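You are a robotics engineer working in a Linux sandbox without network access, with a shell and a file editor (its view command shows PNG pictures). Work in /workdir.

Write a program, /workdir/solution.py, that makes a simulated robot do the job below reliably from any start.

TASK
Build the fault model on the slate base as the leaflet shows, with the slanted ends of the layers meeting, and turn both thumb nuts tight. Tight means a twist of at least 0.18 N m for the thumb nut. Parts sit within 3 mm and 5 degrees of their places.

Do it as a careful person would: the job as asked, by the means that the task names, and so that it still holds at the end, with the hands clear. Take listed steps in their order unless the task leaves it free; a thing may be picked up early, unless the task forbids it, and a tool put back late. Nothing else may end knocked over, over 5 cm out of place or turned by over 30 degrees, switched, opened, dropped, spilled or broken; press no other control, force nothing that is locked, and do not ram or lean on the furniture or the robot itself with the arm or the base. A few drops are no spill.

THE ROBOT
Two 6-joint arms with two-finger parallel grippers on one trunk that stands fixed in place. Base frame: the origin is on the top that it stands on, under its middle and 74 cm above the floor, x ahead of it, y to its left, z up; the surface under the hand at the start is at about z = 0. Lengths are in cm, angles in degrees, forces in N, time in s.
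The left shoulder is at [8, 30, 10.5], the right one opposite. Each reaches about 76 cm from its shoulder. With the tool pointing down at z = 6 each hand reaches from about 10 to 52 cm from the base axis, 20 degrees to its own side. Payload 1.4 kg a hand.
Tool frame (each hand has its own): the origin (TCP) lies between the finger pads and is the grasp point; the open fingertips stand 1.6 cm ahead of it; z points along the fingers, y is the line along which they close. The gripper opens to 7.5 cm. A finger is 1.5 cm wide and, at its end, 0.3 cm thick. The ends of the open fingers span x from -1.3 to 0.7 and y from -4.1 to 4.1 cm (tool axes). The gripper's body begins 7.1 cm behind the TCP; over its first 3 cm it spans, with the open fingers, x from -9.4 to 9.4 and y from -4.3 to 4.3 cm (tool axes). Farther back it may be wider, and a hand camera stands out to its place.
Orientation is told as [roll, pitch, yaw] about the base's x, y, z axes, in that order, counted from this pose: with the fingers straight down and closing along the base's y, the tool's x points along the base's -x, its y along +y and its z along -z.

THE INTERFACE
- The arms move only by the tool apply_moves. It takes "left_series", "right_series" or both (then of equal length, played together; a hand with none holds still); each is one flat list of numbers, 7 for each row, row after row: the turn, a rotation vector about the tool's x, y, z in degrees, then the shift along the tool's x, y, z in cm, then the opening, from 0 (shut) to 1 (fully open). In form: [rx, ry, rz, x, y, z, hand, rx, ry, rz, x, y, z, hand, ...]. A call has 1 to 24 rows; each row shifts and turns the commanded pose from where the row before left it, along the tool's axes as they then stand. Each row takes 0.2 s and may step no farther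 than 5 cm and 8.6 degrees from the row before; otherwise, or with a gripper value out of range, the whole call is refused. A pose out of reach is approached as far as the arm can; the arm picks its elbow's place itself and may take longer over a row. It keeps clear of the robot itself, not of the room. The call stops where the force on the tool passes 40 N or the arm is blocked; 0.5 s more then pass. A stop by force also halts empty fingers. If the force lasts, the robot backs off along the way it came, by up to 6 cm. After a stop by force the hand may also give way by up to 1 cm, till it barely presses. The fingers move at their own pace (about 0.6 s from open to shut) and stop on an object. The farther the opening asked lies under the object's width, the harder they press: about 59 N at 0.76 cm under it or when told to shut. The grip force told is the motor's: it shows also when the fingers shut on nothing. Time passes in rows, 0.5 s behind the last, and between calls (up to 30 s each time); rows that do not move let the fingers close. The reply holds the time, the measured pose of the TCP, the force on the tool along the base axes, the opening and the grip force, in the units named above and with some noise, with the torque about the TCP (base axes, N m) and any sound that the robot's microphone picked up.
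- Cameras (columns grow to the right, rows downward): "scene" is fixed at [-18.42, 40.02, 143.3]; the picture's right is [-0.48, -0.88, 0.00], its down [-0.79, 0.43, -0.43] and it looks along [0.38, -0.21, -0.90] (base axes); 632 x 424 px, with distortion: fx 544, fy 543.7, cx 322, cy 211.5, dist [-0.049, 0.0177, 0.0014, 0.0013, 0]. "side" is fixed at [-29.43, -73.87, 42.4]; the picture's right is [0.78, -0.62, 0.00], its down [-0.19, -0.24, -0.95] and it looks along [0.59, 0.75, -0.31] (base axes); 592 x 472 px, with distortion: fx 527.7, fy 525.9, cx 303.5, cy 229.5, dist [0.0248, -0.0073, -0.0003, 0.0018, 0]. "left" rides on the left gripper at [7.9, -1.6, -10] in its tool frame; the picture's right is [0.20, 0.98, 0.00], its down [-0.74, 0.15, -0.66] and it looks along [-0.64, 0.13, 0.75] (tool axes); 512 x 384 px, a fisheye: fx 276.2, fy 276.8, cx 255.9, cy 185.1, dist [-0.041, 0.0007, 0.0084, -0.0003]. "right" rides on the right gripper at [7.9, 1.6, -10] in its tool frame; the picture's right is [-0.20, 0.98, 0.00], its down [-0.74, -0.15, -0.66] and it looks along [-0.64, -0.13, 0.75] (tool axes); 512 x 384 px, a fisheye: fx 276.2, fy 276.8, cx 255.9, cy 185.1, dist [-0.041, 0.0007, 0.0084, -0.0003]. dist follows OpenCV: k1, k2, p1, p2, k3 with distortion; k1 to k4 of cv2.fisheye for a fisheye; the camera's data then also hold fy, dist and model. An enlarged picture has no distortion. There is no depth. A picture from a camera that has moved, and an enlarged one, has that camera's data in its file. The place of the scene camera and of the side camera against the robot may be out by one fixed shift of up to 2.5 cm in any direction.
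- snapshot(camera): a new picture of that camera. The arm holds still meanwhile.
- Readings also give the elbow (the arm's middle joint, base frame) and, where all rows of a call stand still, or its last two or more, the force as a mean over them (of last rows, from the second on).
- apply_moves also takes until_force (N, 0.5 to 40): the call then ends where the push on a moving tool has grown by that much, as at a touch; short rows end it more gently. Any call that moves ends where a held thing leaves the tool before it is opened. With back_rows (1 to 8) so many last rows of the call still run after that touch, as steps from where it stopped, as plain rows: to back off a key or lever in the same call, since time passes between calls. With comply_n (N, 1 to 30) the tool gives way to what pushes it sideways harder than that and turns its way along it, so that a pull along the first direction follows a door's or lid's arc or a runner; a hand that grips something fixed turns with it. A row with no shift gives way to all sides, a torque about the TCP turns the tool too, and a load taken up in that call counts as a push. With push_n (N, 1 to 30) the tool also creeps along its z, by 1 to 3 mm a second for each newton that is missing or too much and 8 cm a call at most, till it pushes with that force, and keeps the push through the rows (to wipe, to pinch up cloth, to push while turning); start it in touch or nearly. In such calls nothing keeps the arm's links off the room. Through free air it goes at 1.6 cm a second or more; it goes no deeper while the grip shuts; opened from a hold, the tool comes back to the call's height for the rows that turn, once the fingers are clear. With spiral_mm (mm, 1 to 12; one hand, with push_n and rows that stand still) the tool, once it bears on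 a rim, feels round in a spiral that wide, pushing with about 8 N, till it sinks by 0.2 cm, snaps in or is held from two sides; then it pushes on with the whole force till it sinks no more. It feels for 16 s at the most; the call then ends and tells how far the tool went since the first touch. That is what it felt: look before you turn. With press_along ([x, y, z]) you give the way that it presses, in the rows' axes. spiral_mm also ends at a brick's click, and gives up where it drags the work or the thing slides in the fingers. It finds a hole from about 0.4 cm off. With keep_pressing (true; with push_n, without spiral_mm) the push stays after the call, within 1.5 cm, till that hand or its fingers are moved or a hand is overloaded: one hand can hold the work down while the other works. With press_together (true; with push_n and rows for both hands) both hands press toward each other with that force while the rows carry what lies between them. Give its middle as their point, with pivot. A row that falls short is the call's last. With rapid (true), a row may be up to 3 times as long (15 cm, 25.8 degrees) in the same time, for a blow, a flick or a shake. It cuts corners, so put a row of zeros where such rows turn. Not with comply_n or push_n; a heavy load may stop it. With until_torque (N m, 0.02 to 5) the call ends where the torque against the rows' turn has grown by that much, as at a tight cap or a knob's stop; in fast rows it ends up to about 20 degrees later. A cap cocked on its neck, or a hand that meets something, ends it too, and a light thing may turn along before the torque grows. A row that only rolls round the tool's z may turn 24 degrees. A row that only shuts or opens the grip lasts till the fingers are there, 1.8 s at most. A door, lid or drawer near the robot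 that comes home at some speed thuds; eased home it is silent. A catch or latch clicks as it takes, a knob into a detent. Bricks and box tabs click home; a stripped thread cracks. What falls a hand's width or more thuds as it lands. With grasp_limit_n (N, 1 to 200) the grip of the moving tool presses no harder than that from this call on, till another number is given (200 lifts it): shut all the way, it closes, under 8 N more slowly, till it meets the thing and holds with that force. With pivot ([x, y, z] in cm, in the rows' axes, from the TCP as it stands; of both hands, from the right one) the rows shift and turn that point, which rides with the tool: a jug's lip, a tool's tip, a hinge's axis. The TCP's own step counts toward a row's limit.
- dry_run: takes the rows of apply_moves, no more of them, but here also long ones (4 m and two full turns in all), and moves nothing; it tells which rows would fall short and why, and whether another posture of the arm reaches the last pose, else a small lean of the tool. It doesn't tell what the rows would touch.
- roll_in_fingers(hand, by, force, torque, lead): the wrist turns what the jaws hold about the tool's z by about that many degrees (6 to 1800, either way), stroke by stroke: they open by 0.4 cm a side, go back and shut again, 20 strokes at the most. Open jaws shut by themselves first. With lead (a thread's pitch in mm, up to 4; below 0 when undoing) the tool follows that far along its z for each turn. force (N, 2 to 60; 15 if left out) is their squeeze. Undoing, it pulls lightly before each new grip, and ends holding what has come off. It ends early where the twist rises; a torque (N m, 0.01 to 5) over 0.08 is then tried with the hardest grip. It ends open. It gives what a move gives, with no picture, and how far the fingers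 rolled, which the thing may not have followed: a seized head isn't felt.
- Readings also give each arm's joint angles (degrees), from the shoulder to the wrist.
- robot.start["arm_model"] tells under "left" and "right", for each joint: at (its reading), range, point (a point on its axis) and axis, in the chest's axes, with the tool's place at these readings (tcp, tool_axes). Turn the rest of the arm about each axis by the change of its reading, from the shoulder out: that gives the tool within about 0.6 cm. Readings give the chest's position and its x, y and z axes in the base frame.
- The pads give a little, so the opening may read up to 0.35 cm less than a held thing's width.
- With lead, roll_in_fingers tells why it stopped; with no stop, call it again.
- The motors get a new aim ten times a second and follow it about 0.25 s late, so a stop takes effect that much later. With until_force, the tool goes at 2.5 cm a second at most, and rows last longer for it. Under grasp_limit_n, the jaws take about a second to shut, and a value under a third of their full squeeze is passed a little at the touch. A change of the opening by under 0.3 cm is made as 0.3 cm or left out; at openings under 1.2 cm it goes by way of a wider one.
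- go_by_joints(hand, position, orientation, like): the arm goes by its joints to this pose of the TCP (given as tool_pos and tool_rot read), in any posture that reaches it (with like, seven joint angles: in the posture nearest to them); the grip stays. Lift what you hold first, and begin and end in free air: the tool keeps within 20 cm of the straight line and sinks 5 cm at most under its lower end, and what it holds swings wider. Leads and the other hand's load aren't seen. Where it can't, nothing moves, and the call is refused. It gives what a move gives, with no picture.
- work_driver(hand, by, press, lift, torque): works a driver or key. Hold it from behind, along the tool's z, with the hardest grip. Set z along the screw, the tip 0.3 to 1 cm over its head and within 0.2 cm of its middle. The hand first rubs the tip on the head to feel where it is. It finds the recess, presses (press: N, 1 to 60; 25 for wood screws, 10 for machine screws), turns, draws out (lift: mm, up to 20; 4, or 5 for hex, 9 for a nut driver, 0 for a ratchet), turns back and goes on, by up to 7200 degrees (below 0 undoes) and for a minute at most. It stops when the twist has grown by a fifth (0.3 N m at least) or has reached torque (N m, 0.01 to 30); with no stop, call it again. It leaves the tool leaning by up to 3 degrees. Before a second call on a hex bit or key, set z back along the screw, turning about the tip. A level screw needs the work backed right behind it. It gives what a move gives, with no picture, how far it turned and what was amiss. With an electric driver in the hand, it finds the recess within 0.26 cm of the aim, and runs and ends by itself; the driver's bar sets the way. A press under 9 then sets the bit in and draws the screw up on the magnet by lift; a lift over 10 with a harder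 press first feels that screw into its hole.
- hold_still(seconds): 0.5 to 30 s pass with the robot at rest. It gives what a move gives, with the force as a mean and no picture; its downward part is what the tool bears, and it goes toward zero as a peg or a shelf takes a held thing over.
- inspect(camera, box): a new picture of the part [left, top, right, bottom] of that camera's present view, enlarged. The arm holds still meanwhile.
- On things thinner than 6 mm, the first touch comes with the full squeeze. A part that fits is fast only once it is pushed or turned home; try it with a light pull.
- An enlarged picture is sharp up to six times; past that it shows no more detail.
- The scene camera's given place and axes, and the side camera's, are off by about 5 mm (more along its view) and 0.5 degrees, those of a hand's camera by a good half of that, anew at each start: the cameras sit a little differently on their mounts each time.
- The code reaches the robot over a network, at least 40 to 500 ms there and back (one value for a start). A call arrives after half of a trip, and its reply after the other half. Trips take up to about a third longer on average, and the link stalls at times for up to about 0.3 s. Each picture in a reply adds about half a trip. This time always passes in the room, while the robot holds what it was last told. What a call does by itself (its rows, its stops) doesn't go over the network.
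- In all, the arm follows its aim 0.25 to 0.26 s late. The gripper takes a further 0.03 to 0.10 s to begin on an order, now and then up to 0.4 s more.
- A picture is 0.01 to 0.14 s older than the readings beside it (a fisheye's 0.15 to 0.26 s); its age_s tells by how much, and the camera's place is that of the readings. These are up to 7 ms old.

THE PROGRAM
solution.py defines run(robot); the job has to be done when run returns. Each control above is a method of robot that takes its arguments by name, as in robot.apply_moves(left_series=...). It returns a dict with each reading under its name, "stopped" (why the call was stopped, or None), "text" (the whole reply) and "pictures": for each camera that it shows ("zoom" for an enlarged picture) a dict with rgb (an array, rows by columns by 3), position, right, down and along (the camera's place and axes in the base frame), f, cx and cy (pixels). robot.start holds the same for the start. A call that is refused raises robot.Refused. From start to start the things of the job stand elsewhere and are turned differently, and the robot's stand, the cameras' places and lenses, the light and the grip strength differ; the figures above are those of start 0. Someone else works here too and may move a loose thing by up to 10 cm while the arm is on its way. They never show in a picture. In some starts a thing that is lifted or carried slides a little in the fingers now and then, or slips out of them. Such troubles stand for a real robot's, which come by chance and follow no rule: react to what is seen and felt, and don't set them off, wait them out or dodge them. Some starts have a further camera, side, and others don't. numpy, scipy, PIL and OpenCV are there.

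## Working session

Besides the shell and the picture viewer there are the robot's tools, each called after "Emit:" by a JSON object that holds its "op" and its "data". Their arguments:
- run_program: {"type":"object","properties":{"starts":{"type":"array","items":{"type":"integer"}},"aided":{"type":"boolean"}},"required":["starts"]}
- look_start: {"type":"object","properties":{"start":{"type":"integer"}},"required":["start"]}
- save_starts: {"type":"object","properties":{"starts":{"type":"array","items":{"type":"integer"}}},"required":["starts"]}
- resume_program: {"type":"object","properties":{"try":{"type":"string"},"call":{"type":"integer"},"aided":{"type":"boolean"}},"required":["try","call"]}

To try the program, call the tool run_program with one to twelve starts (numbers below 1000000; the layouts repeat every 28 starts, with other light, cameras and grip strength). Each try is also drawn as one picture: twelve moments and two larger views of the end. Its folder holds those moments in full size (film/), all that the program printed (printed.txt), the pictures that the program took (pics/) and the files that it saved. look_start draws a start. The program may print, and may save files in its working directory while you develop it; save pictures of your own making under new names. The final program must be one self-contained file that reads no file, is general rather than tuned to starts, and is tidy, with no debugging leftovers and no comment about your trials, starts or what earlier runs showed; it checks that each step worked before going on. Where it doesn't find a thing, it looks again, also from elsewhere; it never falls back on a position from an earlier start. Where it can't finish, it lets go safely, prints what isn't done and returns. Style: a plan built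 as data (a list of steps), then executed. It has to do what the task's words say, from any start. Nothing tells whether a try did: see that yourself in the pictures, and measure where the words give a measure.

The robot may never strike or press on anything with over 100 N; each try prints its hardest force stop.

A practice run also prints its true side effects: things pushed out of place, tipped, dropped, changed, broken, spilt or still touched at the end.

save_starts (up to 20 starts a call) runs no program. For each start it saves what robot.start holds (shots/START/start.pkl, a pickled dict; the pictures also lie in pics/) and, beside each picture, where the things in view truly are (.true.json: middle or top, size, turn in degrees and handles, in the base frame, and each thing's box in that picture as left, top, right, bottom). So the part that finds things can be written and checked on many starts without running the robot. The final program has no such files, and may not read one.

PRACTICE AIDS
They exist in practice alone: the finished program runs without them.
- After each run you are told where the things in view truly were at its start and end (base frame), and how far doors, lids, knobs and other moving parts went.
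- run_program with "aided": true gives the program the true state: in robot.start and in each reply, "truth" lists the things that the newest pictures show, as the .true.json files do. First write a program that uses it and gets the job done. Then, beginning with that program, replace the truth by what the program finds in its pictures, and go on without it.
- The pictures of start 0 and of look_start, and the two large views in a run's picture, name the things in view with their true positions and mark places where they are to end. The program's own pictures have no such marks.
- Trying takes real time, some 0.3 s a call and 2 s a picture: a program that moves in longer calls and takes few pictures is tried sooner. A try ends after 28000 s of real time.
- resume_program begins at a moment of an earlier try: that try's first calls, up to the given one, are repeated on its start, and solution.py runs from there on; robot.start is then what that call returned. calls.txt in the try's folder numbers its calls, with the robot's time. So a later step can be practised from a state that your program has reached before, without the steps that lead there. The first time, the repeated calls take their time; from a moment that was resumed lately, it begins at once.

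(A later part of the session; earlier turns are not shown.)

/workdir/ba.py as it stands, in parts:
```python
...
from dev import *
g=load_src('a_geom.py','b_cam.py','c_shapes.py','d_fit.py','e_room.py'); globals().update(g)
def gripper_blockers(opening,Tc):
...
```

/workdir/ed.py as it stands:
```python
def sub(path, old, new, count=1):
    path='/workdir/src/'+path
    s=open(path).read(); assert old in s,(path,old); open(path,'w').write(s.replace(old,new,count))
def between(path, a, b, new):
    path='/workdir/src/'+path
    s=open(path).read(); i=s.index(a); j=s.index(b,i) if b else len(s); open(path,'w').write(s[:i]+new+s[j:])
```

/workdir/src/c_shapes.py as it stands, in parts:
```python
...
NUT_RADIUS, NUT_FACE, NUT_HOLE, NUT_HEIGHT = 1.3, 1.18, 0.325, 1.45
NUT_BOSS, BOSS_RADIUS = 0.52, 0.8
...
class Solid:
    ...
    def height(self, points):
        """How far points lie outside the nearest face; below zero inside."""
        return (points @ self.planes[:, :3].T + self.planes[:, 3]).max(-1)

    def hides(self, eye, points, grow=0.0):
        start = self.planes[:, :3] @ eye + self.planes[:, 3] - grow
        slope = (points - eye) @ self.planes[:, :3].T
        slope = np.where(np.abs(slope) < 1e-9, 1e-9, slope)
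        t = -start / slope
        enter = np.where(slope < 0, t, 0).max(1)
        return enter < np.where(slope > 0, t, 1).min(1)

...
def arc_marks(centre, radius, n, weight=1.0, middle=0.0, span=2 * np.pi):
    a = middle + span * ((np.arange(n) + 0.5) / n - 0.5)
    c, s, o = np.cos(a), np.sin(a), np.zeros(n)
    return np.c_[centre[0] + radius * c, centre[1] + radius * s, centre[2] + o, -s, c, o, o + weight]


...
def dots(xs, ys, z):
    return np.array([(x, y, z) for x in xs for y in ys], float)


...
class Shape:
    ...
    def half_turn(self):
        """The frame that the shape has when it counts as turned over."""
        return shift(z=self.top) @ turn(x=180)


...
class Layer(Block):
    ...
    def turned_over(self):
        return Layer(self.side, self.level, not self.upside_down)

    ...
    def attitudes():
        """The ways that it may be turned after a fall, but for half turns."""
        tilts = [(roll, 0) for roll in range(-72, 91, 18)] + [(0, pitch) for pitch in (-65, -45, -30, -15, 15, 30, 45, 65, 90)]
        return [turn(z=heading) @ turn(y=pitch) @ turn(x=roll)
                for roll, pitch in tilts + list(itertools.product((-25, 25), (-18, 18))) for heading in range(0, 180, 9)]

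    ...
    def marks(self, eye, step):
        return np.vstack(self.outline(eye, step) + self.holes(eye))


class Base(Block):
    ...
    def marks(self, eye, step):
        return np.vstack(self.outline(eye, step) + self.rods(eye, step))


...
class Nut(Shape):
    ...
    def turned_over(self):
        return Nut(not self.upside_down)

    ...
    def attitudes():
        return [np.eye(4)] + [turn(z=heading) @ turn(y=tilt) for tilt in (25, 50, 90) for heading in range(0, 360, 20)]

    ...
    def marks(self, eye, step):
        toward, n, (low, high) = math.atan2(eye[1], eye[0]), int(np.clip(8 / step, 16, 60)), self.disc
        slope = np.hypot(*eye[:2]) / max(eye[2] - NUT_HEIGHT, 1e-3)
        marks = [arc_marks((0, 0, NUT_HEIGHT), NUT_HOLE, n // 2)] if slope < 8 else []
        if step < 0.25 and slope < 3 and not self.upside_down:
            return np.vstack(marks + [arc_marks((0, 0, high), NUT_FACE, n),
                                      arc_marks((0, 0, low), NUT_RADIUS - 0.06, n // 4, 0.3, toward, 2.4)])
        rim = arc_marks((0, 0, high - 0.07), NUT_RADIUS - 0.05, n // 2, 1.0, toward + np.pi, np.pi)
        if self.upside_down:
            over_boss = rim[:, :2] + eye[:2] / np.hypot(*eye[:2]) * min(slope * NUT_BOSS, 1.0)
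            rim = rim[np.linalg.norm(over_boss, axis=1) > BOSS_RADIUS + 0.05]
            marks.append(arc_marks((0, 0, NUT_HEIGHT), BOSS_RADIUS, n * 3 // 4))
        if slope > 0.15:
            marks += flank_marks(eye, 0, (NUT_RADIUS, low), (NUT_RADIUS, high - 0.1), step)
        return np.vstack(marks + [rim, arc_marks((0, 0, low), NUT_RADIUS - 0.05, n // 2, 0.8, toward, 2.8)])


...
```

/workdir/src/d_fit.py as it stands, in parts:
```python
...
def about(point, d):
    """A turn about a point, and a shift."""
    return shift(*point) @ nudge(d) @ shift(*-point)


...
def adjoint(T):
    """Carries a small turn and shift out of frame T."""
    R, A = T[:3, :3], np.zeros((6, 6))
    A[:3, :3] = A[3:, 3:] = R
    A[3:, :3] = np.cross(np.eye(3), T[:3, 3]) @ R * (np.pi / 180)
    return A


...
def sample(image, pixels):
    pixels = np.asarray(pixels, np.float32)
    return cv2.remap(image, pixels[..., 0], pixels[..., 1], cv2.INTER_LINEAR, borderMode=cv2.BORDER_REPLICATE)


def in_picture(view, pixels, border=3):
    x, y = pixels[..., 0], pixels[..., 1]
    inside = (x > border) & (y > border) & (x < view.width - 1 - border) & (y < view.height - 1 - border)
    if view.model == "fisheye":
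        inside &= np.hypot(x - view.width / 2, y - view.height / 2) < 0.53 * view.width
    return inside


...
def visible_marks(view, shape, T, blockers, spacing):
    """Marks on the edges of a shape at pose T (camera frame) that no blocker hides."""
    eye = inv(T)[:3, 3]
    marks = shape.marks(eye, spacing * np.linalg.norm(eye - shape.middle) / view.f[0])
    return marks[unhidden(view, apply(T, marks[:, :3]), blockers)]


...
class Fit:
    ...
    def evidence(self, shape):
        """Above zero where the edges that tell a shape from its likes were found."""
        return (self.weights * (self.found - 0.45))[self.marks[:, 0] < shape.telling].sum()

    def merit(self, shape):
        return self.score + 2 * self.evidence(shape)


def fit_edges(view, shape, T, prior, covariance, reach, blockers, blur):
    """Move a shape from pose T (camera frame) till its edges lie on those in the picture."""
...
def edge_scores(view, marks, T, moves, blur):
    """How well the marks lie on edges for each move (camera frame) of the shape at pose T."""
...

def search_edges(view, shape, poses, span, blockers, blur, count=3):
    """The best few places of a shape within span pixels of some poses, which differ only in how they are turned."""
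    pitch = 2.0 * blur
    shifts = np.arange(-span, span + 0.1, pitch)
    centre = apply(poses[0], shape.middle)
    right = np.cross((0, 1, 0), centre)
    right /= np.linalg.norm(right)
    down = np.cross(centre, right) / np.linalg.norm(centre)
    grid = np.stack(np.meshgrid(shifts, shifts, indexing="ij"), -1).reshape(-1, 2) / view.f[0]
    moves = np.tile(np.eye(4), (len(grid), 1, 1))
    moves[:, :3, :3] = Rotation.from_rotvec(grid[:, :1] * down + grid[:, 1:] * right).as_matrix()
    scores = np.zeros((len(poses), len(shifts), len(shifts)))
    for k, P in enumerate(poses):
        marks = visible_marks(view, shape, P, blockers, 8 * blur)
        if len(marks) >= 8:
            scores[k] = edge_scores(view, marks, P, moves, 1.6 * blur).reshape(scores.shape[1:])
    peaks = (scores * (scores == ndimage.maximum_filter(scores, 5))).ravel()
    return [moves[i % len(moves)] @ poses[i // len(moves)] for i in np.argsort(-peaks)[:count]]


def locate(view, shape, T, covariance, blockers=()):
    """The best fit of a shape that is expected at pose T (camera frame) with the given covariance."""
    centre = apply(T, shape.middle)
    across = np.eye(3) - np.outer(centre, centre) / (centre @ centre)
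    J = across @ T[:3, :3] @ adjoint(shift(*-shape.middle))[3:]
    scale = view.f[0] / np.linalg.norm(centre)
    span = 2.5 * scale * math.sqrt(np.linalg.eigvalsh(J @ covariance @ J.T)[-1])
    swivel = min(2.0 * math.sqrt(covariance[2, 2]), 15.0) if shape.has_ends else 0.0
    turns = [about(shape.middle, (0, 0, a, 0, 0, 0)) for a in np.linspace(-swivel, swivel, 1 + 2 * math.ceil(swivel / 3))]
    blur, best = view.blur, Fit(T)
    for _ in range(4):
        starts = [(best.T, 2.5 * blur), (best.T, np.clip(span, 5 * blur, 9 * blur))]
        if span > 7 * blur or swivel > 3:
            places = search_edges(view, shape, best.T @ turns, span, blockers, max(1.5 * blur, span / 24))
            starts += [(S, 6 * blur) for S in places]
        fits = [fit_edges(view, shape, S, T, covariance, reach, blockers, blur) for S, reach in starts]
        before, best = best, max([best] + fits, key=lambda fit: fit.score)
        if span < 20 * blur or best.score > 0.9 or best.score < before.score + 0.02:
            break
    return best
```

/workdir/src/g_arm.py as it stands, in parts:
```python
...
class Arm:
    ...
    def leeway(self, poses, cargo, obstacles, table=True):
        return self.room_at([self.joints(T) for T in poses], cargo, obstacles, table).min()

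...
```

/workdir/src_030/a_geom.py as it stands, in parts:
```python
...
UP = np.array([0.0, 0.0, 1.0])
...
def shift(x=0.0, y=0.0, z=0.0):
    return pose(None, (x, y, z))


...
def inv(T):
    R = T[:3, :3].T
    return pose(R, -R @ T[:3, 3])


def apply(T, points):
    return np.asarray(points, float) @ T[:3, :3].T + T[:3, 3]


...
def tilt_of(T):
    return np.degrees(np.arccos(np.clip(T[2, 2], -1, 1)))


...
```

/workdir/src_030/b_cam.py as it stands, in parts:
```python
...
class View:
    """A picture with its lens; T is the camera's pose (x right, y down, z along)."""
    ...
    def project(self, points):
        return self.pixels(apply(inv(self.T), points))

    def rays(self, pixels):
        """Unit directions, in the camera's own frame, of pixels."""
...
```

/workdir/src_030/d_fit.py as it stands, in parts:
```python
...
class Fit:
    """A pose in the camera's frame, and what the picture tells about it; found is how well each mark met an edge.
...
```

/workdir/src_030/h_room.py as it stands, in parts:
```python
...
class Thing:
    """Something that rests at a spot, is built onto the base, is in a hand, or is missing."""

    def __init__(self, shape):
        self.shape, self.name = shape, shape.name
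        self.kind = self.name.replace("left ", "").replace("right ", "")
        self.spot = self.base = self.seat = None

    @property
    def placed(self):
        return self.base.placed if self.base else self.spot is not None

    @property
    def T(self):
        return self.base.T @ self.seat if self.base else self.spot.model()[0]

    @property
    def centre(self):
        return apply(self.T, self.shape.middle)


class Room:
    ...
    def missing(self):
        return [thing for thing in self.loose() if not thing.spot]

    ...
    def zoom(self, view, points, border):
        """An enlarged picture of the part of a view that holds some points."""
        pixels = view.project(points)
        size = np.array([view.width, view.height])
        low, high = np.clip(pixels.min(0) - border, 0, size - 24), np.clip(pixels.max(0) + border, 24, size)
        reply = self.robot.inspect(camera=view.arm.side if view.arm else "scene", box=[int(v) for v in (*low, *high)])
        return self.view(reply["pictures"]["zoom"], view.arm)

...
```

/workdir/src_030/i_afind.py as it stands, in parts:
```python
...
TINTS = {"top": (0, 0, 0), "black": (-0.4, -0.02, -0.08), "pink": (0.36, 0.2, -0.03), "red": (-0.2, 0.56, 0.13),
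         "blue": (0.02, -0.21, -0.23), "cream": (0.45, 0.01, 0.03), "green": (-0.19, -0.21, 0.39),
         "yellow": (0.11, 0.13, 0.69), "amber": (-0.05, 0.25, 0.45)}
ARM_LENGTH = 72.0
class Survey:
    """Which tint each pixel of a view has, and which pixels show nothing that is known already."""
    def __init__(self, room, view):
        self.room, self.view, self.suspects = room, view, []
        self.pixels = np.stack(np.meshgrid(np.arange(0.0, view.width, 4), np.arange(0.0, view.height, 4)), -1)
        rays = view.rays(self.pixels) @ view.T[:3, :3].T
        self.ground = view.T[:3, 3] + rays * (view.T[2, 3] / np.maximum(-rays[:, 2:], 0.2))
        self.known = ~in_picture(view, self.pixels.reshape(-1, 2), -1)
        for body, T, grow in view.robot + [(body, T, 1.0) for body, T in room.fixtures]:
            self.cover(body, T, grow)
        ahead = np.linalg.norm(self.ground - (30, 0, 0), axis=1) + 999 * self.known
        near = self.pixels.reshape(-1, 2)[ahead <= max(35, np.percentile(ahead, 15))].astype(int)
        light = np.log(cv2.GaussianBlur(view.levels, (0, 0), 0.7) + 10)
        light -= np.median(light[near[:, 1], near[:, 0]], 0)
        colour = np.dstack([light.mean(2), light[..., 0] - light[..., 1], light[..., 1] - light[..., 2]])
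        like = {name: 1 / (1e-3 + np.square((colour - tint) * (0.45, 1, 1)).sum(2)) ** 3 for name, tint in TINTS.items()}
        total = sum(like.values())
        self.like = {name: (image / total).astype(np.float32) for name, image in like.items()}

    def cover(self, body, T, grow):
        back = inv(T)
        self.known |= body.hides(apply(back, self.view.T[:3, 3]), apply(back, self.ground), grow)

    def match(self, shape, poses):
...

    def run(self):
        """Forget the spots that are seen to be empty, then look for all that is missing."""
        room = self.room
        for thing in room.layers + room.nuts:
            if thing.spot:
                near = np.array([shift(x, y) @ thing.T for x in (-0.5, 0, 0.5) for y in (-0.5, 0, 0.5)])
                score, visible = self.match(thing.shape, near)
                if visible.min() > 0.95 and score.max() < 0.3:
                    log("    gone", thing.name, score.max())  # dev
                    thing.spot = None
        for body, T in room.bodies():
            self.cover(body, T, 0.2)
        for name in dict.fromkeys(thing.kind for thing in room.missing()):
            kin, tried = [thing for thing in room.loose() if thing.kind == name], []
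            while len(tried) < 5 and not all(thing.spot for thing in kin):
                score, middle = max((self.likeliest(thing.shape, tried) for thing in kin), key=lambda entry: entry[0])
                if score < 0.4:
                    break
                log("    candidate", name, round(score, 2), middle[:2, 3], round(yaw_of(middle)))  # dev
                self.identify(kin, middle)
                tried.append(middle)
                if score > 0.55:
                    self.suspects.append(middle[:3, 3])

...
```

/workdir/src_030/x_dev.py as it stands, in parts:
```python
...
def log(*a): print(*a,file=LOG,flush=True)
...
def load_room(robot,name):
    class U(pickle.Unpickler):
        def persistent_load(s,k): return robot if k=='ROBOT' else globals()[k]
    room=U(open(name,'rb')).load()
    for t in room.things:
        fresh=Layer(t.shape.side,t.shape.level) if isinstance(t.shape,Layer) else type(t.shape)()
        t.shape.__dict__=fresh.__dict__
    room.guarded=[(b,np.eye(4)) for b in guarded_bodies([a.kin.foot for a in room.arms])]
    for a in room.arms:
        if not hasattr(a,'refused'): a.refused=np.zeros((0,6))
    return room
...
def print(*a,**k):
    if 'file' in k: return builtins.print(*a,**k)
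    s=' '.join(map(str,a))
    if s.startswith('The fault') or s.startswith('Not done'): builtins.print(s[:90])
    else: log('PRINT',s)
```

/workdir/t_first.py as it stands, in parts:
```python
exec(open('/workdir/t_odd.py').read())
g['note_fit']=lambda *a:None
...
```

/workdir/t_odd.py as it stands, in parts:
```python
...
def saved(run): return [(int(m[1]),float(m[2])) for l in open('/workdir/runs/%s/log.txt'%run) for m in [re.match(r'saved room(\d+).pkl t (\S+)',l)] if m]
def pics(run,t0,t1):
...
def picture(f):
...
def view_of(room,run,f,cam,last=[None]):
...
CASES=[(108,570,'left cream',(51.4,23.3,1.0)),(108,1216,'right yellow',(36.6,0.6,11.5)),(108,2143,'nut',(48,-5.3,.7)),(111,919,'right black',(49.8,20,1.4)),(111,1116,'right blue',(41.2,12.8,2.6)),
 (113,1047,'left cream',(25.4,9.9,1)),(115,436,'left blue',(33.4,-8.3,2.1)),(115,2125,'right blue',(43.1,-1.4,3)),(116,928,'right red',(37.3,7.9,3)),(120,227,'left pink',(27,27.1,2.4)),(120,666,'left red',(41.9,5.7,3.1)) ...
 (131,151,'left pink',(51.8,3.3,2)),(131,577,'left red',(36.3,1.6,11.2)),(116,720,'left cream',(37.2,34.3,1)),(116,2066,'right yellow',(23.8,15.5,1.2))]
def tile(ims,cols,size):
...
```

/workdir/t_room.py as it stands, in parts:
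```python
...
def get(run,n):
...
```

View /tmp/a.png

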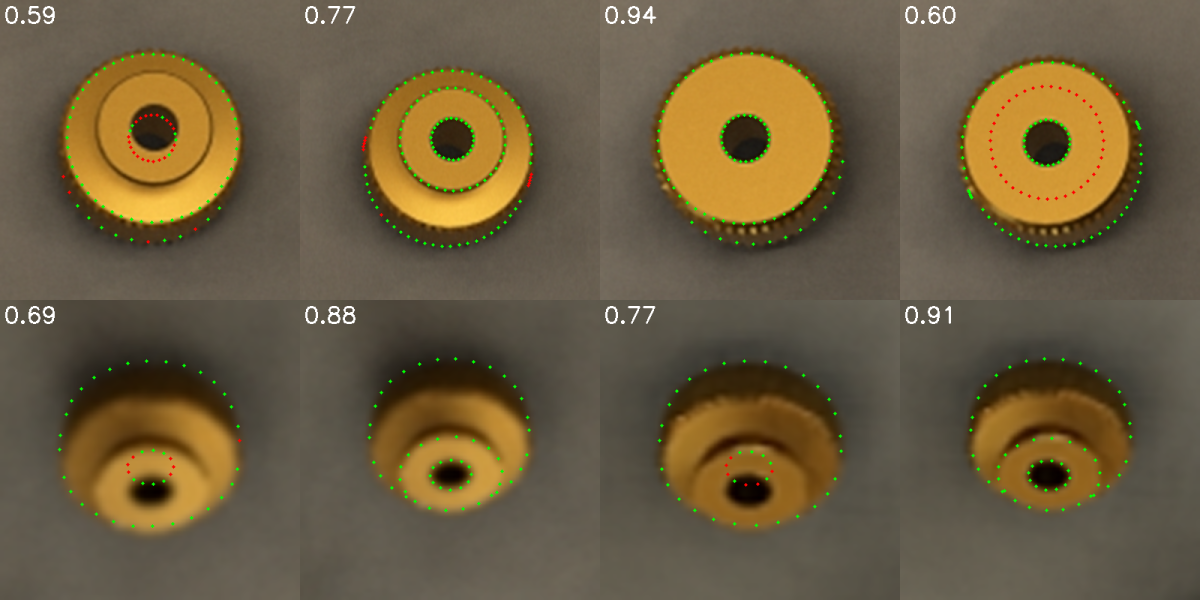

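```bash
cd /workdir && python3 - <<'E'
from ed import *
sub('c_shapes.py','''            marks.append(arc_marks((0, 0, NUT_HEIGHT), BOSS_RADIUS, n * 3 // 4))
''','''            marks += [arc_marks((0, 0, NUT_HEIGHT), BOSS_RADIUS, n * 3 // 4),
                      arc_marks((0, 0, high - 0.1), NUT_RADIUS - 0.07, n // 2, 0.8, toward, 2.8)]
''')
sub('h_room.py','''        self.spot = self.base = self.seat = None
''','''        self.spot = self.base = self.seat = None
        self.tumbled = False
''')
sub('h_room.py','''    """Something that rests at a spot, is built onto the base, is in a hand, or is missing."""''','''    """Something that rests at a spot, is built onto the base, is in a hand, or is missing.

    One that has tumbled may lie any way up, and on or against other things.
    """''')
sub('i_afind.py','''    def cover(self, body, T, grow):
        back = inv(T)
        self.known |= body.hides(apply(back, self.view.T[:3, 3]), apply(back, self.ground), grow)
''','''    def shadow(self, body, T, grow):
        back = inv(T)
        return body.hides(apply(back, self.view.T[:3, 3]), apply(back, self.ground), grow)

    def cover(self, body, T, grow):
        self.known |= self.shadow(body, T, grow)
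''')
sub('i_afind.py','''    def run(self):''','''    def patches(self, shape):
        """Points on top of the table or of things where a shape's colour is seen and not accounted for."""
        room, known = self.room, self.known.copy()
        places = dots(np.arange(0, ARM_LENGTH + 10, 0.7), np.arange(-100, 100, 0.7), 0)
        places = places[(cdist(places, [arm.kin.foot for arm in room.arms]).min(1) < ARM_LENGTH)
                        & (room.table.height(places) < 25)]
        tops = np.zeros(len(places))
        for thing in filter(lambda thing: thing.placed, room.things):
            solid, back = thing.shape.solid, inv(thing.T)
            if thing is room.leaflet or (thing is not room.base and set(thing.shape.tints) & set(shape.tints)):
                known |= self.shadow(solid, thing.T, 0.2)
            if room.base in (thing, thing.base):
                under = solid.hides(thing.shape.middle + 999 * UP, apply(back, places))
                tops = np.maximum(tops, under * apply(thing.T, solid.corners)[:, 2].max())
        places[:, 2] = tops + shape.top / 2
        own, sight = sum(self.like[tint] for tint in shape.tints), np.float32(~known).reshape(self.pixels.shape[:2])
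        shares = []
        for radius in np.array([0.1, 0.3, 0.6]) * shape.width:
            pixels = self.view.project(places[:, None] + arc_marks((0, 0, 0), radius, 12)[:, :3])
            shares.append((sample(own, pixels) * sample(sight, pixels / 4) * in_picture(self.view, pixels)).mean(1))
        score = np.mean(shares, 0)
        while score.max() > 0.4:
            best = places[score.argmax()]
            score[np.linalg.norm(places - best, axis=1) < shape.width] = 0
            yield best

    def make_out(self, thing, point):
        """Look in an enlarged picture for a tumbled thing near a point, and give it its spot."""
        room, size = self.room, np.ptp(thing.shape.solid.corners[:, 0]) / 2 + 0.7 * thing.shape.width
        view = room.zoom(self.view, point + size * np.vstack([self.view.T[:3, :2].T, -self.view.T[:3, :2].T]), 0)
        scale, blockers = view.f[0] / np.linalg.norm(point - view.T[:3, 3]), room.blockers(view, thing)
        found = []
        for shape in (thing.shape, thing.shape.turned_over()):
            poses = inv(view.T) @ shift(*point) @ shape.attitudes() @ shift(*-shape.middle)
            doubt = adjoint(shift(*shape.middle))
            doubt = doubt @ leeway(8, 8, 8, 3, 3, 3) @ doubt.T
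            span = 0.7 * shape.width * scale
            for S in search_edges(view, shape, poses, span, blockers, span / 20, 8):
                for swivel in shape.ways_round:
                    fit = Fit(S @ about(shape.middle, (0, 0, swivel, 0, 0, 0)))
                    for reach, blur in ((span / 4, 2 * view.blur), (span / 8, view.blur)):
                        fit = fit_edges(view, shape, fit.T, fit.T, doubt, reach, blockers, blur)
                    found.append((fit.merit(shape), shape, fit))
        found.sort(key=lambda entry: -entry[0])
        return view, found

    def run(self):''')
E
cat >> t_odd.py <<'E'
class Zoomer:
    """inspect from stored pictures: a real zoom where one covers the middle, else the base picture enlarged."""
    def __init__(s,base,zooms): s.base=base; s.zooms=zooms; s.real=0
    def inspect(s,camera,box):
        v=View(s.base); l,t,r,b=box; c=v.rays([((l+r)/2,(t+b)/2)])[0]
        right=np.cross((0,1,0),c); right/=np.linalg.norm(right); down=np.cross(c,right); R=np.array([right,down,c]).T
        e=v.rays([(l,(t+b)/2),(r,(t+b)/2),((l+r)/2,t),((l+r)/2,b)])@R; e=e[:,:2]/e[:,2:]
        w,h=np.ptp(e[:,0]),np.ptp(e[:,1]); f=min(v.width/w,v.height/h); W,H=int(w*f),int(h*f)
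        u=np.stack(np.meshgrid((np.arange(W)-W/2)/f,(np.arange(H)-H/2)/f),-1); d=np.dstack([u,np.ones((H,W))])@R.T
        px=v.pixels(d).astype(np.float32); im=cv2.remap(v.rgb,px[...,0],px[...,1],cv2.INTER_CUBIC); m=np.zeros((H,W),bool)
        for z in s.zooms:
            z=View(z); px=z.pixels(d@(inv(z.T)@v.T)[:3,:3].T).astype(np.float32); ok=in_picture(z,px,1); m|=ok
            im[ok]=cv2.remap(z.rgb,px[...,0],px[...,1],cv2.INTER_LINEAR)[ok]
        s.real=m.mean(); A=v.T[:3,:3]@R
        return {'pictures':{'zoom':dict(rgb=im,position=v.T[:3,3],right=A[:,0],down=A[:,1],along=A[:,2],f=f,cx=W/2,cy=H/2)}}
def groups(run,t0,t1):
    out=[]
    for n,cam,f in pics(run,t0,t1):
        if cam!='zoom': out.append((cam,f,[]))
        elif out: out[-1][2].append(picture(f))
    return out
def draw(v,fit,text=''):
    if not fit.count: return np.zeros((400,400,3),np.uint8)
    px=v.pixels(apply(fit.T,fit.marks[:,:3])); c=(px.max(0)+px.min(0))/2; R=int(np.abs(px-c).max()*1.4)+4; K=400/(2*R)
    im=cv2.resize(cv2.getRectSubPix(v.rgb,(2*R,2*R),tuple(map(float,c))),(400,400),interpolation=cv2.INTER_CUBIC)
    for p,s in zip(px,fit.found): cv2.circle(im,tuple(int(x) for x in ((p-c)*K+200)),2,(0,255,0) if s>0.4 else (255,0,0),-1)
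    cv2.putText(im,'%.2f %s'%(fit.score,text),(5,30),0,1,(255,255,255),2); return im
E
cat > /tmp/t6.py <<'E'
exec(open('/workdir/t_odd.py').read())
ims=[]
for s,t,name,c in CASES:
    run='030_start%d'%s; n=[k for k,u in saved(run) if u>=t-1][0]; room=get(run,n)
    thing=[x for x in room.things if name in x.name and not x.base][0]; thing.spot=None
    cam,f,zs=[p for p in groups(run,t,t+100) if p[0]=='scene'][0]
    v=view_of(room,run,f,cam); Z=Zoomer(picture(f),zs); room.robot.inspect=Z.inspect
    t0=time.time(); sv=Survey(room,v); ps=list(sv.patches(thing.shape)); t1=time.time()
    d=[np.linalg.norm(v.project(p)-v.project(np.array(c)))/3.7 for p in ps]
    if not d: print(s,name,'no patch'); continue
    k=int(np.argmin(d)); z,found=sv.make_out(thing,ps[k]); m,sh,fit=found[0]; W=z.T@fit.T
    print(s,name,'patch',k,'of',len(ps),'off %.1f'%d[k],'real %.1f'%Z.real,'t %.1f %.1f'%(t1-t0,time.time()-t1),z.width,'err',apply(W,sh.middle)-c,'tilt',round(tilt_of(W)),' '.join('%.2f/%.2f%s'%(m,f.score,'U' if h.upside_down else '') for m,h,f in found[:1]+[x for x in found if x[1] is not sh][:1]))
    ims.append(draw(z,fit,'U' if sh.upside_down else ''))
tile(ims,4,(300,300))
E
sed -i 's/fresh=Layer(t.shape.side,t.shape.level) if isinstance(t.shape,Layer) else type(t.shape)()/t.tumbled=getattr(t,"tumbled",False); fresh=Layer(t.shape.side,t.shape.level,t.shape.upside_down) if isinstance(t.shape,Layer) else Nut(t.shape.upside_down) if isinstance(t.shape,Nut) else type(t.shape)()/' src/x_dev.py; python3 /tmp/t6.py
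```

```text
108 left cream patch 0 of 2 off 1.3 real 1.0 t 0.3 6.9 419 err [ 0.14  0.06 -0.16] tilt 0 1.07/0.91U 0.93/0.73
108 right yellow patch 1 of 5 off 2.6 real 0.0 t 0.2 7.1 424 err [-0.13 -1.57  1.7 ] tilt 66 0.67/0.55 0.64/0.60U
108 nut patch 6 of 7 off 0.6 real 1.0 t 0.2 1.2 428 err [ 0.53 -0.3  -2.06] tilt 0 1.23/0.71U 0.44/0.45
111 right black patch 0 of 22 off 2.0 real 0.9 t 0.3 6.3 432 err [ 1.22 -5.28  3.3 ] tilt 69 0.93/0.69 0.82/0.84U
111 right blue patch 0 of 5 off 2.6 real 1.0 t 0.2 5.9 417 err [-0.24 -1.32 -4.92] tilt 75 0.92/0.78 0.63/0.73U
113 left cream patch 0 of 2 off 1.5 real 0.8 t 0.3 6.7 410 err [ 0.27  1.26 -5.03] tilt 73 0.90/0.80U 0.84/0.83
115 left blue patch 6 of 16 off 1.9 real 1.0 t 0.2 5.7 414 err [ 0.02  0.1  -0.15] tilt 39 1.03/0.87 0.85/0.80U
115 right blue patch 3 of 11 off 0.9 real 1.0 t 0.2 4.9 410 err [-0.01  0.18 -0.11] tilt 3 1.11/0.94 0.92/0.84U
116 right red patch 0 of 2 off 1.4 real 0.0 t 0.2 5.8 430 err [-4.94  0.43  5.49] tilt 69 0.73/0.72 0.55/0.55U
120 left pink patch 1 of 3 off 1.6 real 1.0 t 0.2 6.9 417 err [ 0.33 -0.02 -0.13] tilt 24 1.12/0.95U 0.74/0.80
120 left red patch 0 of 4 off 0.5 real 0.8 t 0.2 6.5 417 err [ 0.26 -0.06  0.08] tilt 3 1.13/0.95 1.09/0.77U
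120 left black patch 6 of 37 off 2.5 real 0.9 t 0.2 6.4 422 err [0.16 0.01 0.15] tilt 0 1.04/0.87 0.77/0.80U
131 left pink patch 0 of 2 off 2.0 real 0.8 t 0.2 6.5 423 err [ 0.6  -4.53  3.51] tilt 65 0.57/0.57 0.53/0.51U
131 left red patch 1 of 3 off 3.1 real 0.3 t 0.2 5.3 418 err [ 2.87 -0.75 -8.27] tilt 44 0.79/0.72 0.59/0.58U
116 left cream patch 0 of 2 off 1.8 real 0.9 t 0.2 6.8 422 err [ 1.38 -0.2  -3.78] tilt 5 1.06/0.89U 0.94/0.79
116 right yellow patch 1 of 2 off 2.5 real 0.6 t 0.2 6.5 423 err [ 1.25 -0.52 -0.48] tilt 75 0.67/0.61U 0.59/0.46
```

View /tmp/a.png

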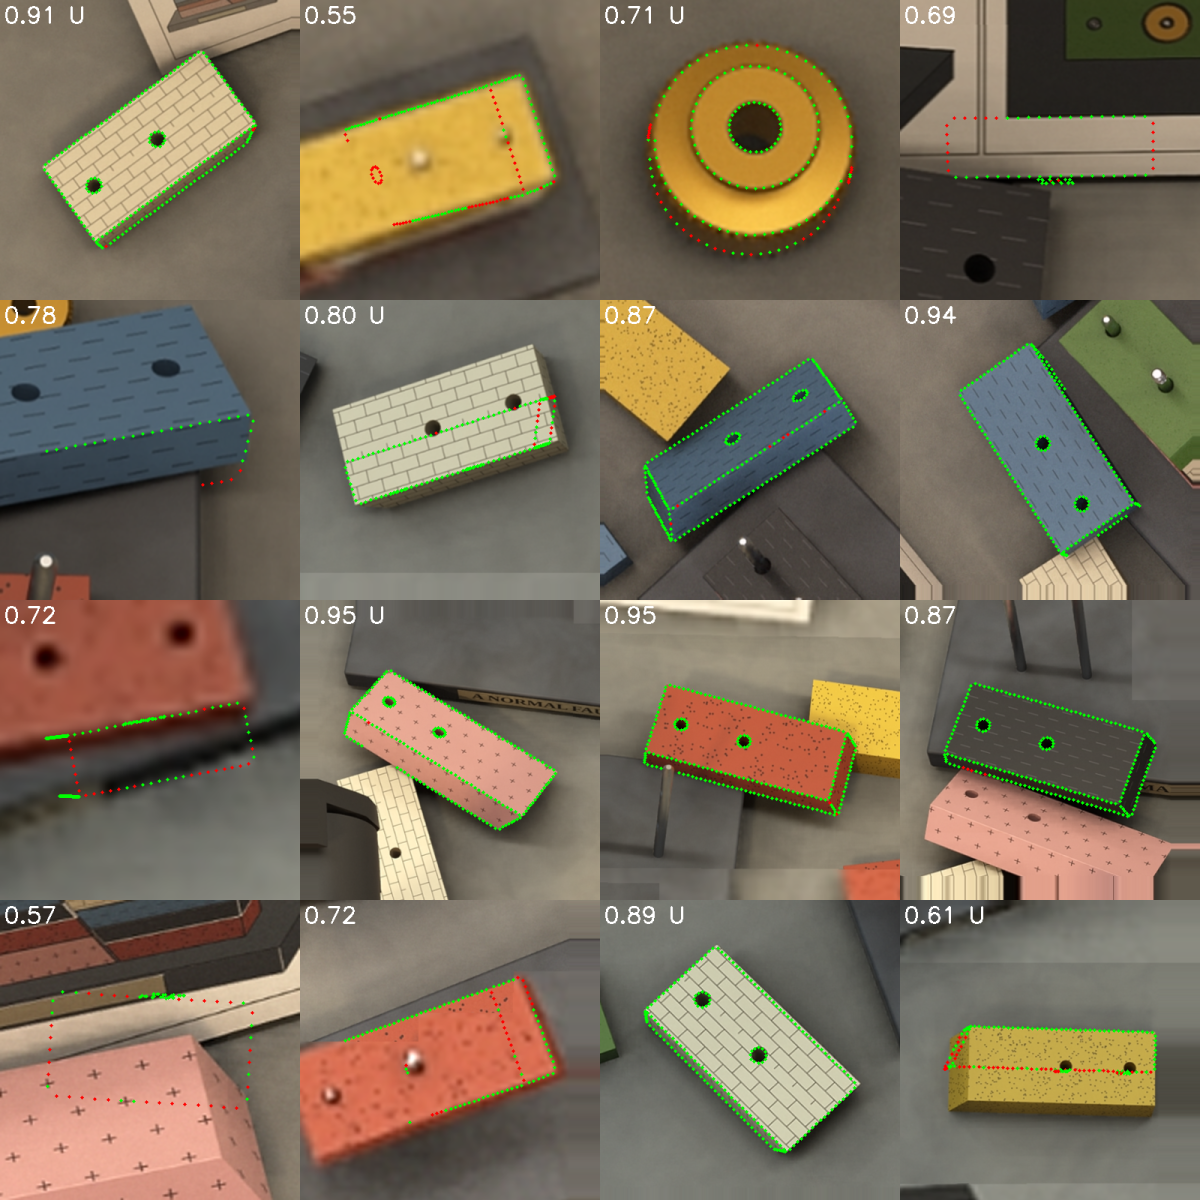

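```bash
cd /workdir && python3 - <<'E'
from ed import *
between('d_fit.py','def search_edges','def locate','''def coverage(view, shape, T, colour, shifts=np.zeros((1, 2))):
    """The sum of an image over a shape's silhouette, for each of some shifts in pixels."""
    outline = view.pixels(apply(T, shape.solid.corners))
    pitch, mask = np.ptp(outline, axis=0).max() / 24, np.zeros((25, 25), np.uint8)
    cv2.fillConvexPoly(mask, cv2.convexHull(np.int32((outline - outline.min(0)) / pitch * 16)), 1, shift=4)
    return sample(colour, outline.min(0) + pitch * np.argwhere(mask.T) + shifts[:, None]).sum(1) * pitch ** 2


def search_edges(view, shape, poses, span, blockers, blur, count=3, colour=None):
    """The best few places of a shape within span pixels of some poses, which differ only in how they are turned.

    colour is an image that is 1 where the shape's colour is seen, and -1 where another is.
    """
    steps = np.arange(-span, span + 0.1, 2.0 * blur)
    centre = apply(poses[0], shape.middle)
    right = np.cross((0, 1, 0), centre)
    right /= np.linalg.norm(right)
    down = np.cross(centre, right) / np.linalg.norm(centre)
    shifts = np.stack(np.meshgrid(steps, steps, indexing="ij"), -1).reshape(-1, 2)
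    moves = np.tile(np.eye(4), (len(shifts), 1, 1))
    moves[:, :3, :3] = Rotation.from_rotvec(shifts @ (down, -right) / view.f[0]).as_matrix()
    scores, covered = np.zeros((len(poses), len(moves))), np.ones((len(poses), len(moves)))
    if colour is not None:
        covered = np.maximum([coverage(view, shape, P, colour, shifts) for P in poses], 1e-6)
    for k, P in enumerate(poses):
        marks = visible_marks(view, shape, P, blockers, 8 * blur) if covered[k].max() > 0.6 * covered.max() else ()
        if len(marks) >= 8:
            scores[k] = edge_scores(view, marks, P, moves, 1.6 * blur) * covered[k]
    scores = scores.reshape(len(poses), len(steps), -1)
    peaks = (scores * (scores == ndimage.maximum_filter(scores, 5))).ravel()
    return [moves[i % len(moves)] @ poses[i // len(moves)] for i in np.argsort(-peaks)[:count]]


def tumbled_fits(view, shape, starts, blockers):
    """Fits of a shape that is free in every way, either way up and round, near some poses; each with its shape."""
    found = []
    for way_up, over in ((shape, np.eye(4)), (shape.turned_over(), shape.half_turn())):
        A = adjoint(shift(*way_up.middle))
        doubt = A @ leeway(8, 8, 8, 3, 3, 3) @ A.T
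        for T, swivel in itertools.product(starts, shape.ways_round):
            fit = Fit(T @ over @ about(way_up.middle, (0, 0, swivel, 0, 0, 0)))
            reach = 0.17 * shape.width * view.f[0] / np.linalg.norm(T[:3, 3])
            for share in (1.0, 0.5, 0.5):
                fit = fit_edges(view, way_up, fit.T, fit.T, doubt, share * reach, blockers, 2.6 * share * view.blur)
            found.append((fit, way_up))
    return found


''')
between('i_afind.py','        light = np.log(cv2.GaussianBlur(view.levels','    def shadow','''        self.top = np.median(np.log(view.levels[near[:, 1], near[:, 0]] + 10), 0)
        self.like = self.likeness(view, 0.7)

    def likeness(self, view, blur):
        """For each tint, an image of how much more like it than like the others each pixel is."""
        light = np.log(cv2.GaussianBlur(view.levels, (0, 0), blur) + 10) - self.top
        colour = np.dstack([light.mean(2), light[..., 0] - light[..., 1], light[..., 1] - light[..., 2]])
        like = {name: 1 / (1e-3 + np.square((colour - tint) * (0.45, 1, 1)).sum(2)) ** 3 for name, tint in TINTS.items()}
        total = sum(like.values())
        return {name: (image / total).astype(np.float32) for name, image in like.items()}

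''')
between('i_afind.py','    def make_out','    def run(self)','''    def make_out(self, thing, point):
        """Look in an enlarged picture for a tumbled thing near a point, and give it its spot."""
        room, shape = self.room, thing.shape
        size = np.ptp(shape.solid.corners[:, 0]) / 2 + 0.8 * shape.width
        view = room.zoom(self.view, point + size * np.vstack([self.view.T[:3, :2].T, -self.view.T[:3, :2].T]), 0)
        like, blockers = self.likeness(view, 3.0), room.blockers(view, thing)
        colour = 2 * sum(like[tint] for tint in shape.tints) - 1
        poses = inv(view.T) @ shift(*point) @ shape.attitudes() @ shift(*-shape.middle)
        span = 0.8 * shape.width * view.f[0] / np.linalg.norm(point - view.T[:3, 3])
        starts = search_edges(view, shape, poses, span, (), span / 22, 10, colour)
        fits = tumbled_fits(view, shape, starts, blockers)
        covered = np.array([coverage(view, way_up, fit.T, colour)[0] for fit, way_up in fits])
        found = [(fit.score + fit.evidence(way_up) + 0.5 * share, way_up, fit) for (fit, way_up), share in zip(fits, covered / covered.max())]
        found.sort(key=lambda entry: -entry[0])
        for _, way_up, fit in found: fit.fill = coverage(view, way_up, fit.T, colour)[0] / coverage(view, way_up, fit.T, colour * 0 + 1)[0]
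        return view, found

''')
E
sed -i "s/'tilt',round(tilt_of(W)),/'tilt',round(tilt_of(W)),'fill %.2f'%fit.fill,/" /tmp/t6.py; python3 /tmp/t6.py
```

```text
108 left cream patch 0 of 2 off 1.3 real 0.9 t 0.2 3.4 412 err [ 0.72  0.18 -1.32] tilt 165 fill 0.65 1.33/0.80U 1.32/0.80
108 right yellow patch 1 of 5 off 2.6 real 0.0 t 0.2 2.8 424 err [0.2  0.72 0.78] tilt 8 fill 0.53 1.31/0.78 1.31/0.81U
108 nut patch 6 of 7 off 0.6 real 1.0 t 0.2 1.1 428 err [ 0.53 -0.3  -1.61] tilt 157 fill 0.78 1.69/0.82U 1.10/0.59
111 right black patch 0 of 22 off 2.0 real 0.9 t 0.2 3.6 426 err [ 1.18  0.76 -0.85] tilt 135 fill 0.73 1.12/0.63U 1.12/0.63
111 right blue patch 0 of 5 off 2.6 real 0.9 t 0.1 2.3 418 err [ 0.13 -0.23 -0.15] tilt 32 fill 0.49 1.49/0.95 1.49/0.95U
113 left cream patch 0 of 2 off 1.5 real 0.8 t 0.2 2.6 410 err [ 1.06  1.77 -4.18] tilt 15 fill 0.56 1.29/0.79 1.29/0.79U
115 left blue patch 6 of 18 off 1.9 real 1.0 t 0.2 2.3 421 err [ 0.02  0.12 -0.12] tilt 39 fill 0.51 1.45/0.90 1.45/0.90U
115 right blue patch 3 of 11 off 0.9 real 1.0 t 0.2 2.3 417 err [ 0.19 -0.77 -3.22] tilt 170 fill 0.83 1.49/0.91U 1.48/0.91
116 right red patch 0 of 2 off 1.4 real 0.0 t 0.2 2.4 423 err [ 0.96  1.27 -1.46] tilt 176 fill 0.62 1.05/0.67U 0.99/0.62
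120 left pink patch 1 of 3 off 1.6 real 1.0 t 0.2 2.6 423 err [ 0.15 -0.07  0.31] tilt 157 fill 0.45 1.26/0.84U 1.26/0.84
120 left red patch 0 of 4 off 0.5 real 0.8 t 0.2 2.7 423 err [ 0.25 -0.06  0.1 ] tilt 177 fill 0.69 1.54/0.96U 1.54/0.96
120 left black patch 6 of 37 off 2.3 real 0.9 t 0.2 3.8 429 err [0.1  0.01 0.27] tilt 1 fill 0.84 1.42/0.87 1.42/0.87U
131 left pink patch 0 of 2 off 2.0 real 0.8 t 0.2 2.6 423 err [0.07 0.09 0.13] tilt 156 fill 0.48 1.46/0.92U 1.46/0.92
131 left red patch 1 of 3 off 3.1 real 0.3 t 0.2 2.4 419 err [ 2.8  -0.69 -7.93] tilt 134 fill 0.90 1.36/0.82U 1.28/0.74
116 left cream patch 0 of 2 off 1.8 real 0.9 t 0.2 2.7 415 err [ 2.95 -0.54 -7.36] tilt 160 fill 0.72 1.38/0.84U 1.38/0.84
116 right yellow patch 1 of 2 off 2.5 real 0.6 t 0.2 3.0 423 err [-0.24 -0.01  0.34] tilt 0 fill 0.51 1.38/0.91 1.38/0.91U
```

View /tmp/a.png

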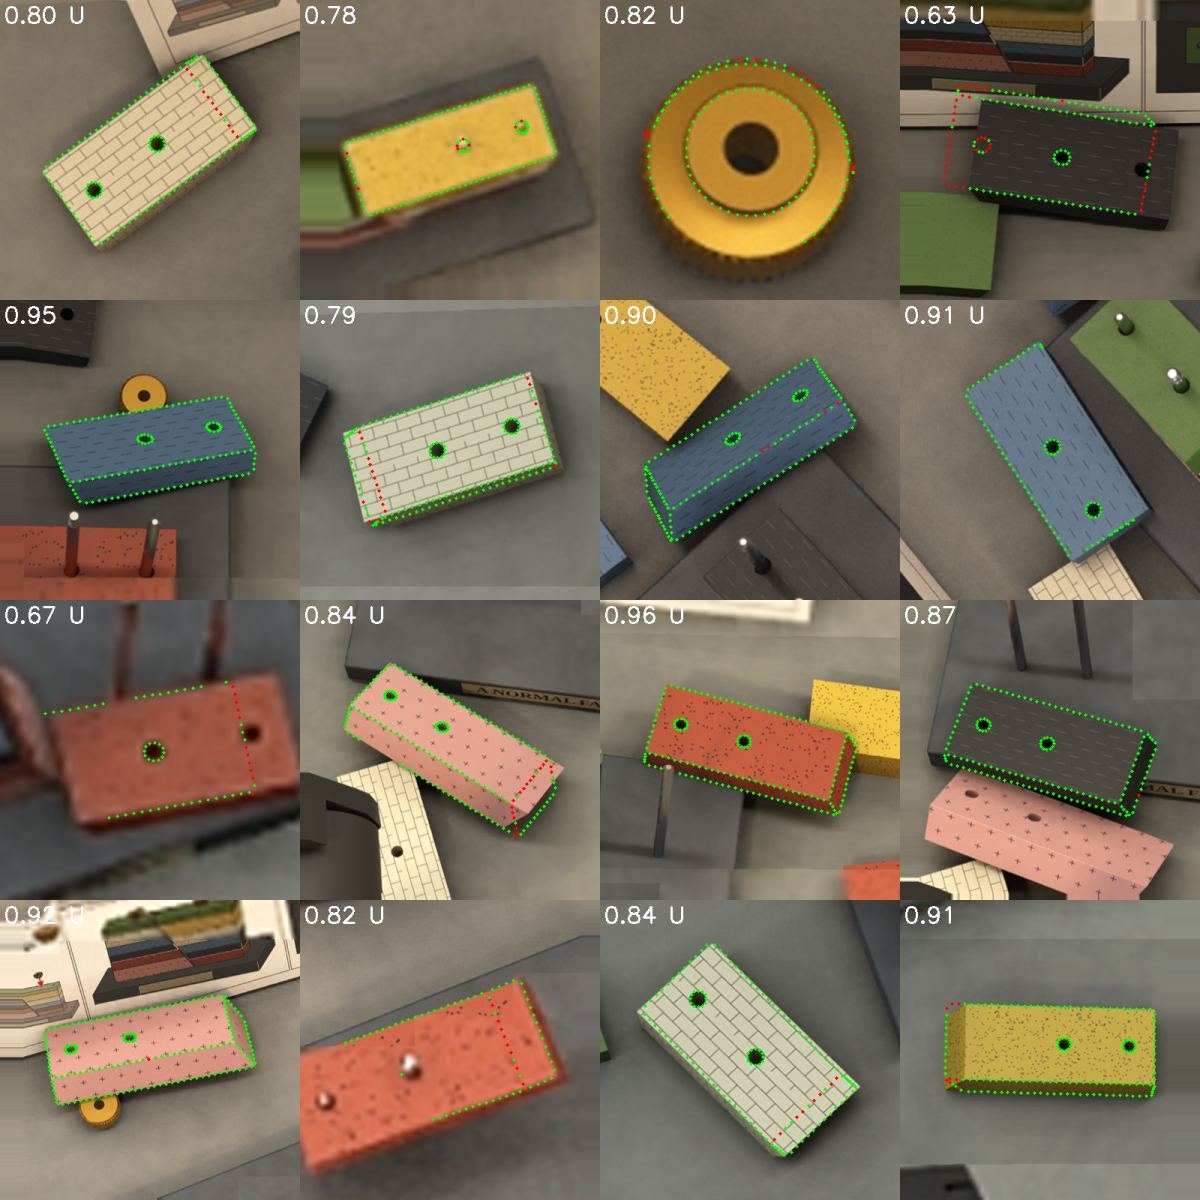

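```bash
cd /workdir && python3 - <<'E'
from ed import *
sub('d_fit.py','''    for way_up, over in ((shape, np.eye(4)), (shape.turned_over(), shape.half_turn())):''','''    for way_up in (shape, shape.turned_over()):''')
sub('d_fit.py','''Fit(T @ over @ about''','''Fit(T @ about''')
sub('c_shapes.py','''for heading in range(0, 180, 9)]''','''for heading in range(0, 360, 8)]''')
sub('c_shapes.py','''after a fall, but for half turns.''','''after a fall, with this side up.''')
sub('i_afind.py','span / 22, 10, colour','span / 22, 14, colour')
E
python3 /tmp/t6.py
```

```text
108 left cream patch 0 of 2 off 1.3 real 0.9 t 0.2 5.0 412 err [ 0.16  0.07 -0.23] tilt 1 fill 0.53 1.39/0.92U 1.29/0.82
108 right yellow patch 1 of 5 off 2.6 real 0.0 t 0.2 5.0 424 err [0.2  0.71 0.84] tilt 11 fill 0.55 1.30/0.78U 1.29/0.78
108 nut patch 6 of 7 off 0.6 real 1.0 t 0.2 1.7 428 err [ 0.4 -0.2 -1.5] tilt 1 fill 0.65 1.58/0.77U 1.13/0.59
111 right black patch 0 of 22 off 2.0 real 0.9 t 0.2 8.7 426 err [ 0.09 -0.3  -0.06] tilt 8 fill 0.82 1.42/0.90 1.27/0.82U
111 right blue patch 0 of 5 off 2.6 real 0.9 t 0.2 4.4 418 err [ 0.13 -0.23 -0.15] tilt 32 fill 0.49 1.48/0.95 1.22/0.81U
113 left cream patch 0 of 2 off 1.5 real 0.8 t 0.2 5.2 410 err [ 1.51  2.16 -5.4 ] tilt 21 fill 0.59 1.33/0.86U 1.25/0.80
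115 left blue patch 6 of 18 off 1.9 real 1.0 t 0.2 4.1 421 err [ 0.02  0.12 -0.11] tilt 39 fill 0.51 1.41/0.90 1.26/0.82U
115 right blue patch 3 of 11 off 0.9 real 1.0 t 0.2 4.9 417 err [ 0.1  -0.6  -2.83] tilt 8 fill 0.72 1.51/0.93 1.41/0.86U
116 right red patch 0 of 2 off 1.4 real 0.0 t 0.2 5.6 423 err [ 1.22 -0.67 -2.45] tilt 28 fill 0.84 1.41/0.80 1.09/0.69U
120 left pink patch 1 of 3 off 1.6 real 1.0 t 0.2 5.6 423 err [ 0.33 -0.02 -0.14] tilt 24 fill 0.47 1.47/0.96U 1.25/0.84
120 left red patch 0 of 4 off 0.5 real 0.8 t 0.2 5.4 423 err [ 0.25 -0.06  0.09] tilt 3 fill 0.69 1.52/0.96 1.46/0.94U
120 left black patch 6 of 37 off 2.3 real 0.9 t 0.2 8.9 429 err [0.1  0.01 0.28] tilt 1 fill 0.84 1.41/0.87 1.26/0.81U
131 left pink patch 0 of 2 off 2.0 real 0.8 t 0.2 5.0 423 err [0.08 0.09 0.12] tilt 24 fill 0.48 1.46/0.92 1.28/0.83U
131 left red patch 1 of 3 off 3.1 real 0.3 t 0.2 4.5 419 err [ 2.8  -0.69 -7.93] tilt 46 fill 0.90 1.36/0.82 1.26/0.75U
116 left cream patch 0 of 2 off 1.8 real 0.9 t 0.2 6.2 415 err [ 2.37 -0.26 -6.28] tilt 12 fill 0.67 1.43/0.92U 1.36/0.84
116 right yellow patch 1 of 2 off 2.5 real 0.6 t 0.2 5.2 423 err [-0.2  -0.03  0.22] tilt 0 fill 0.49 1.49/0.97U 1.37/0.91
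```

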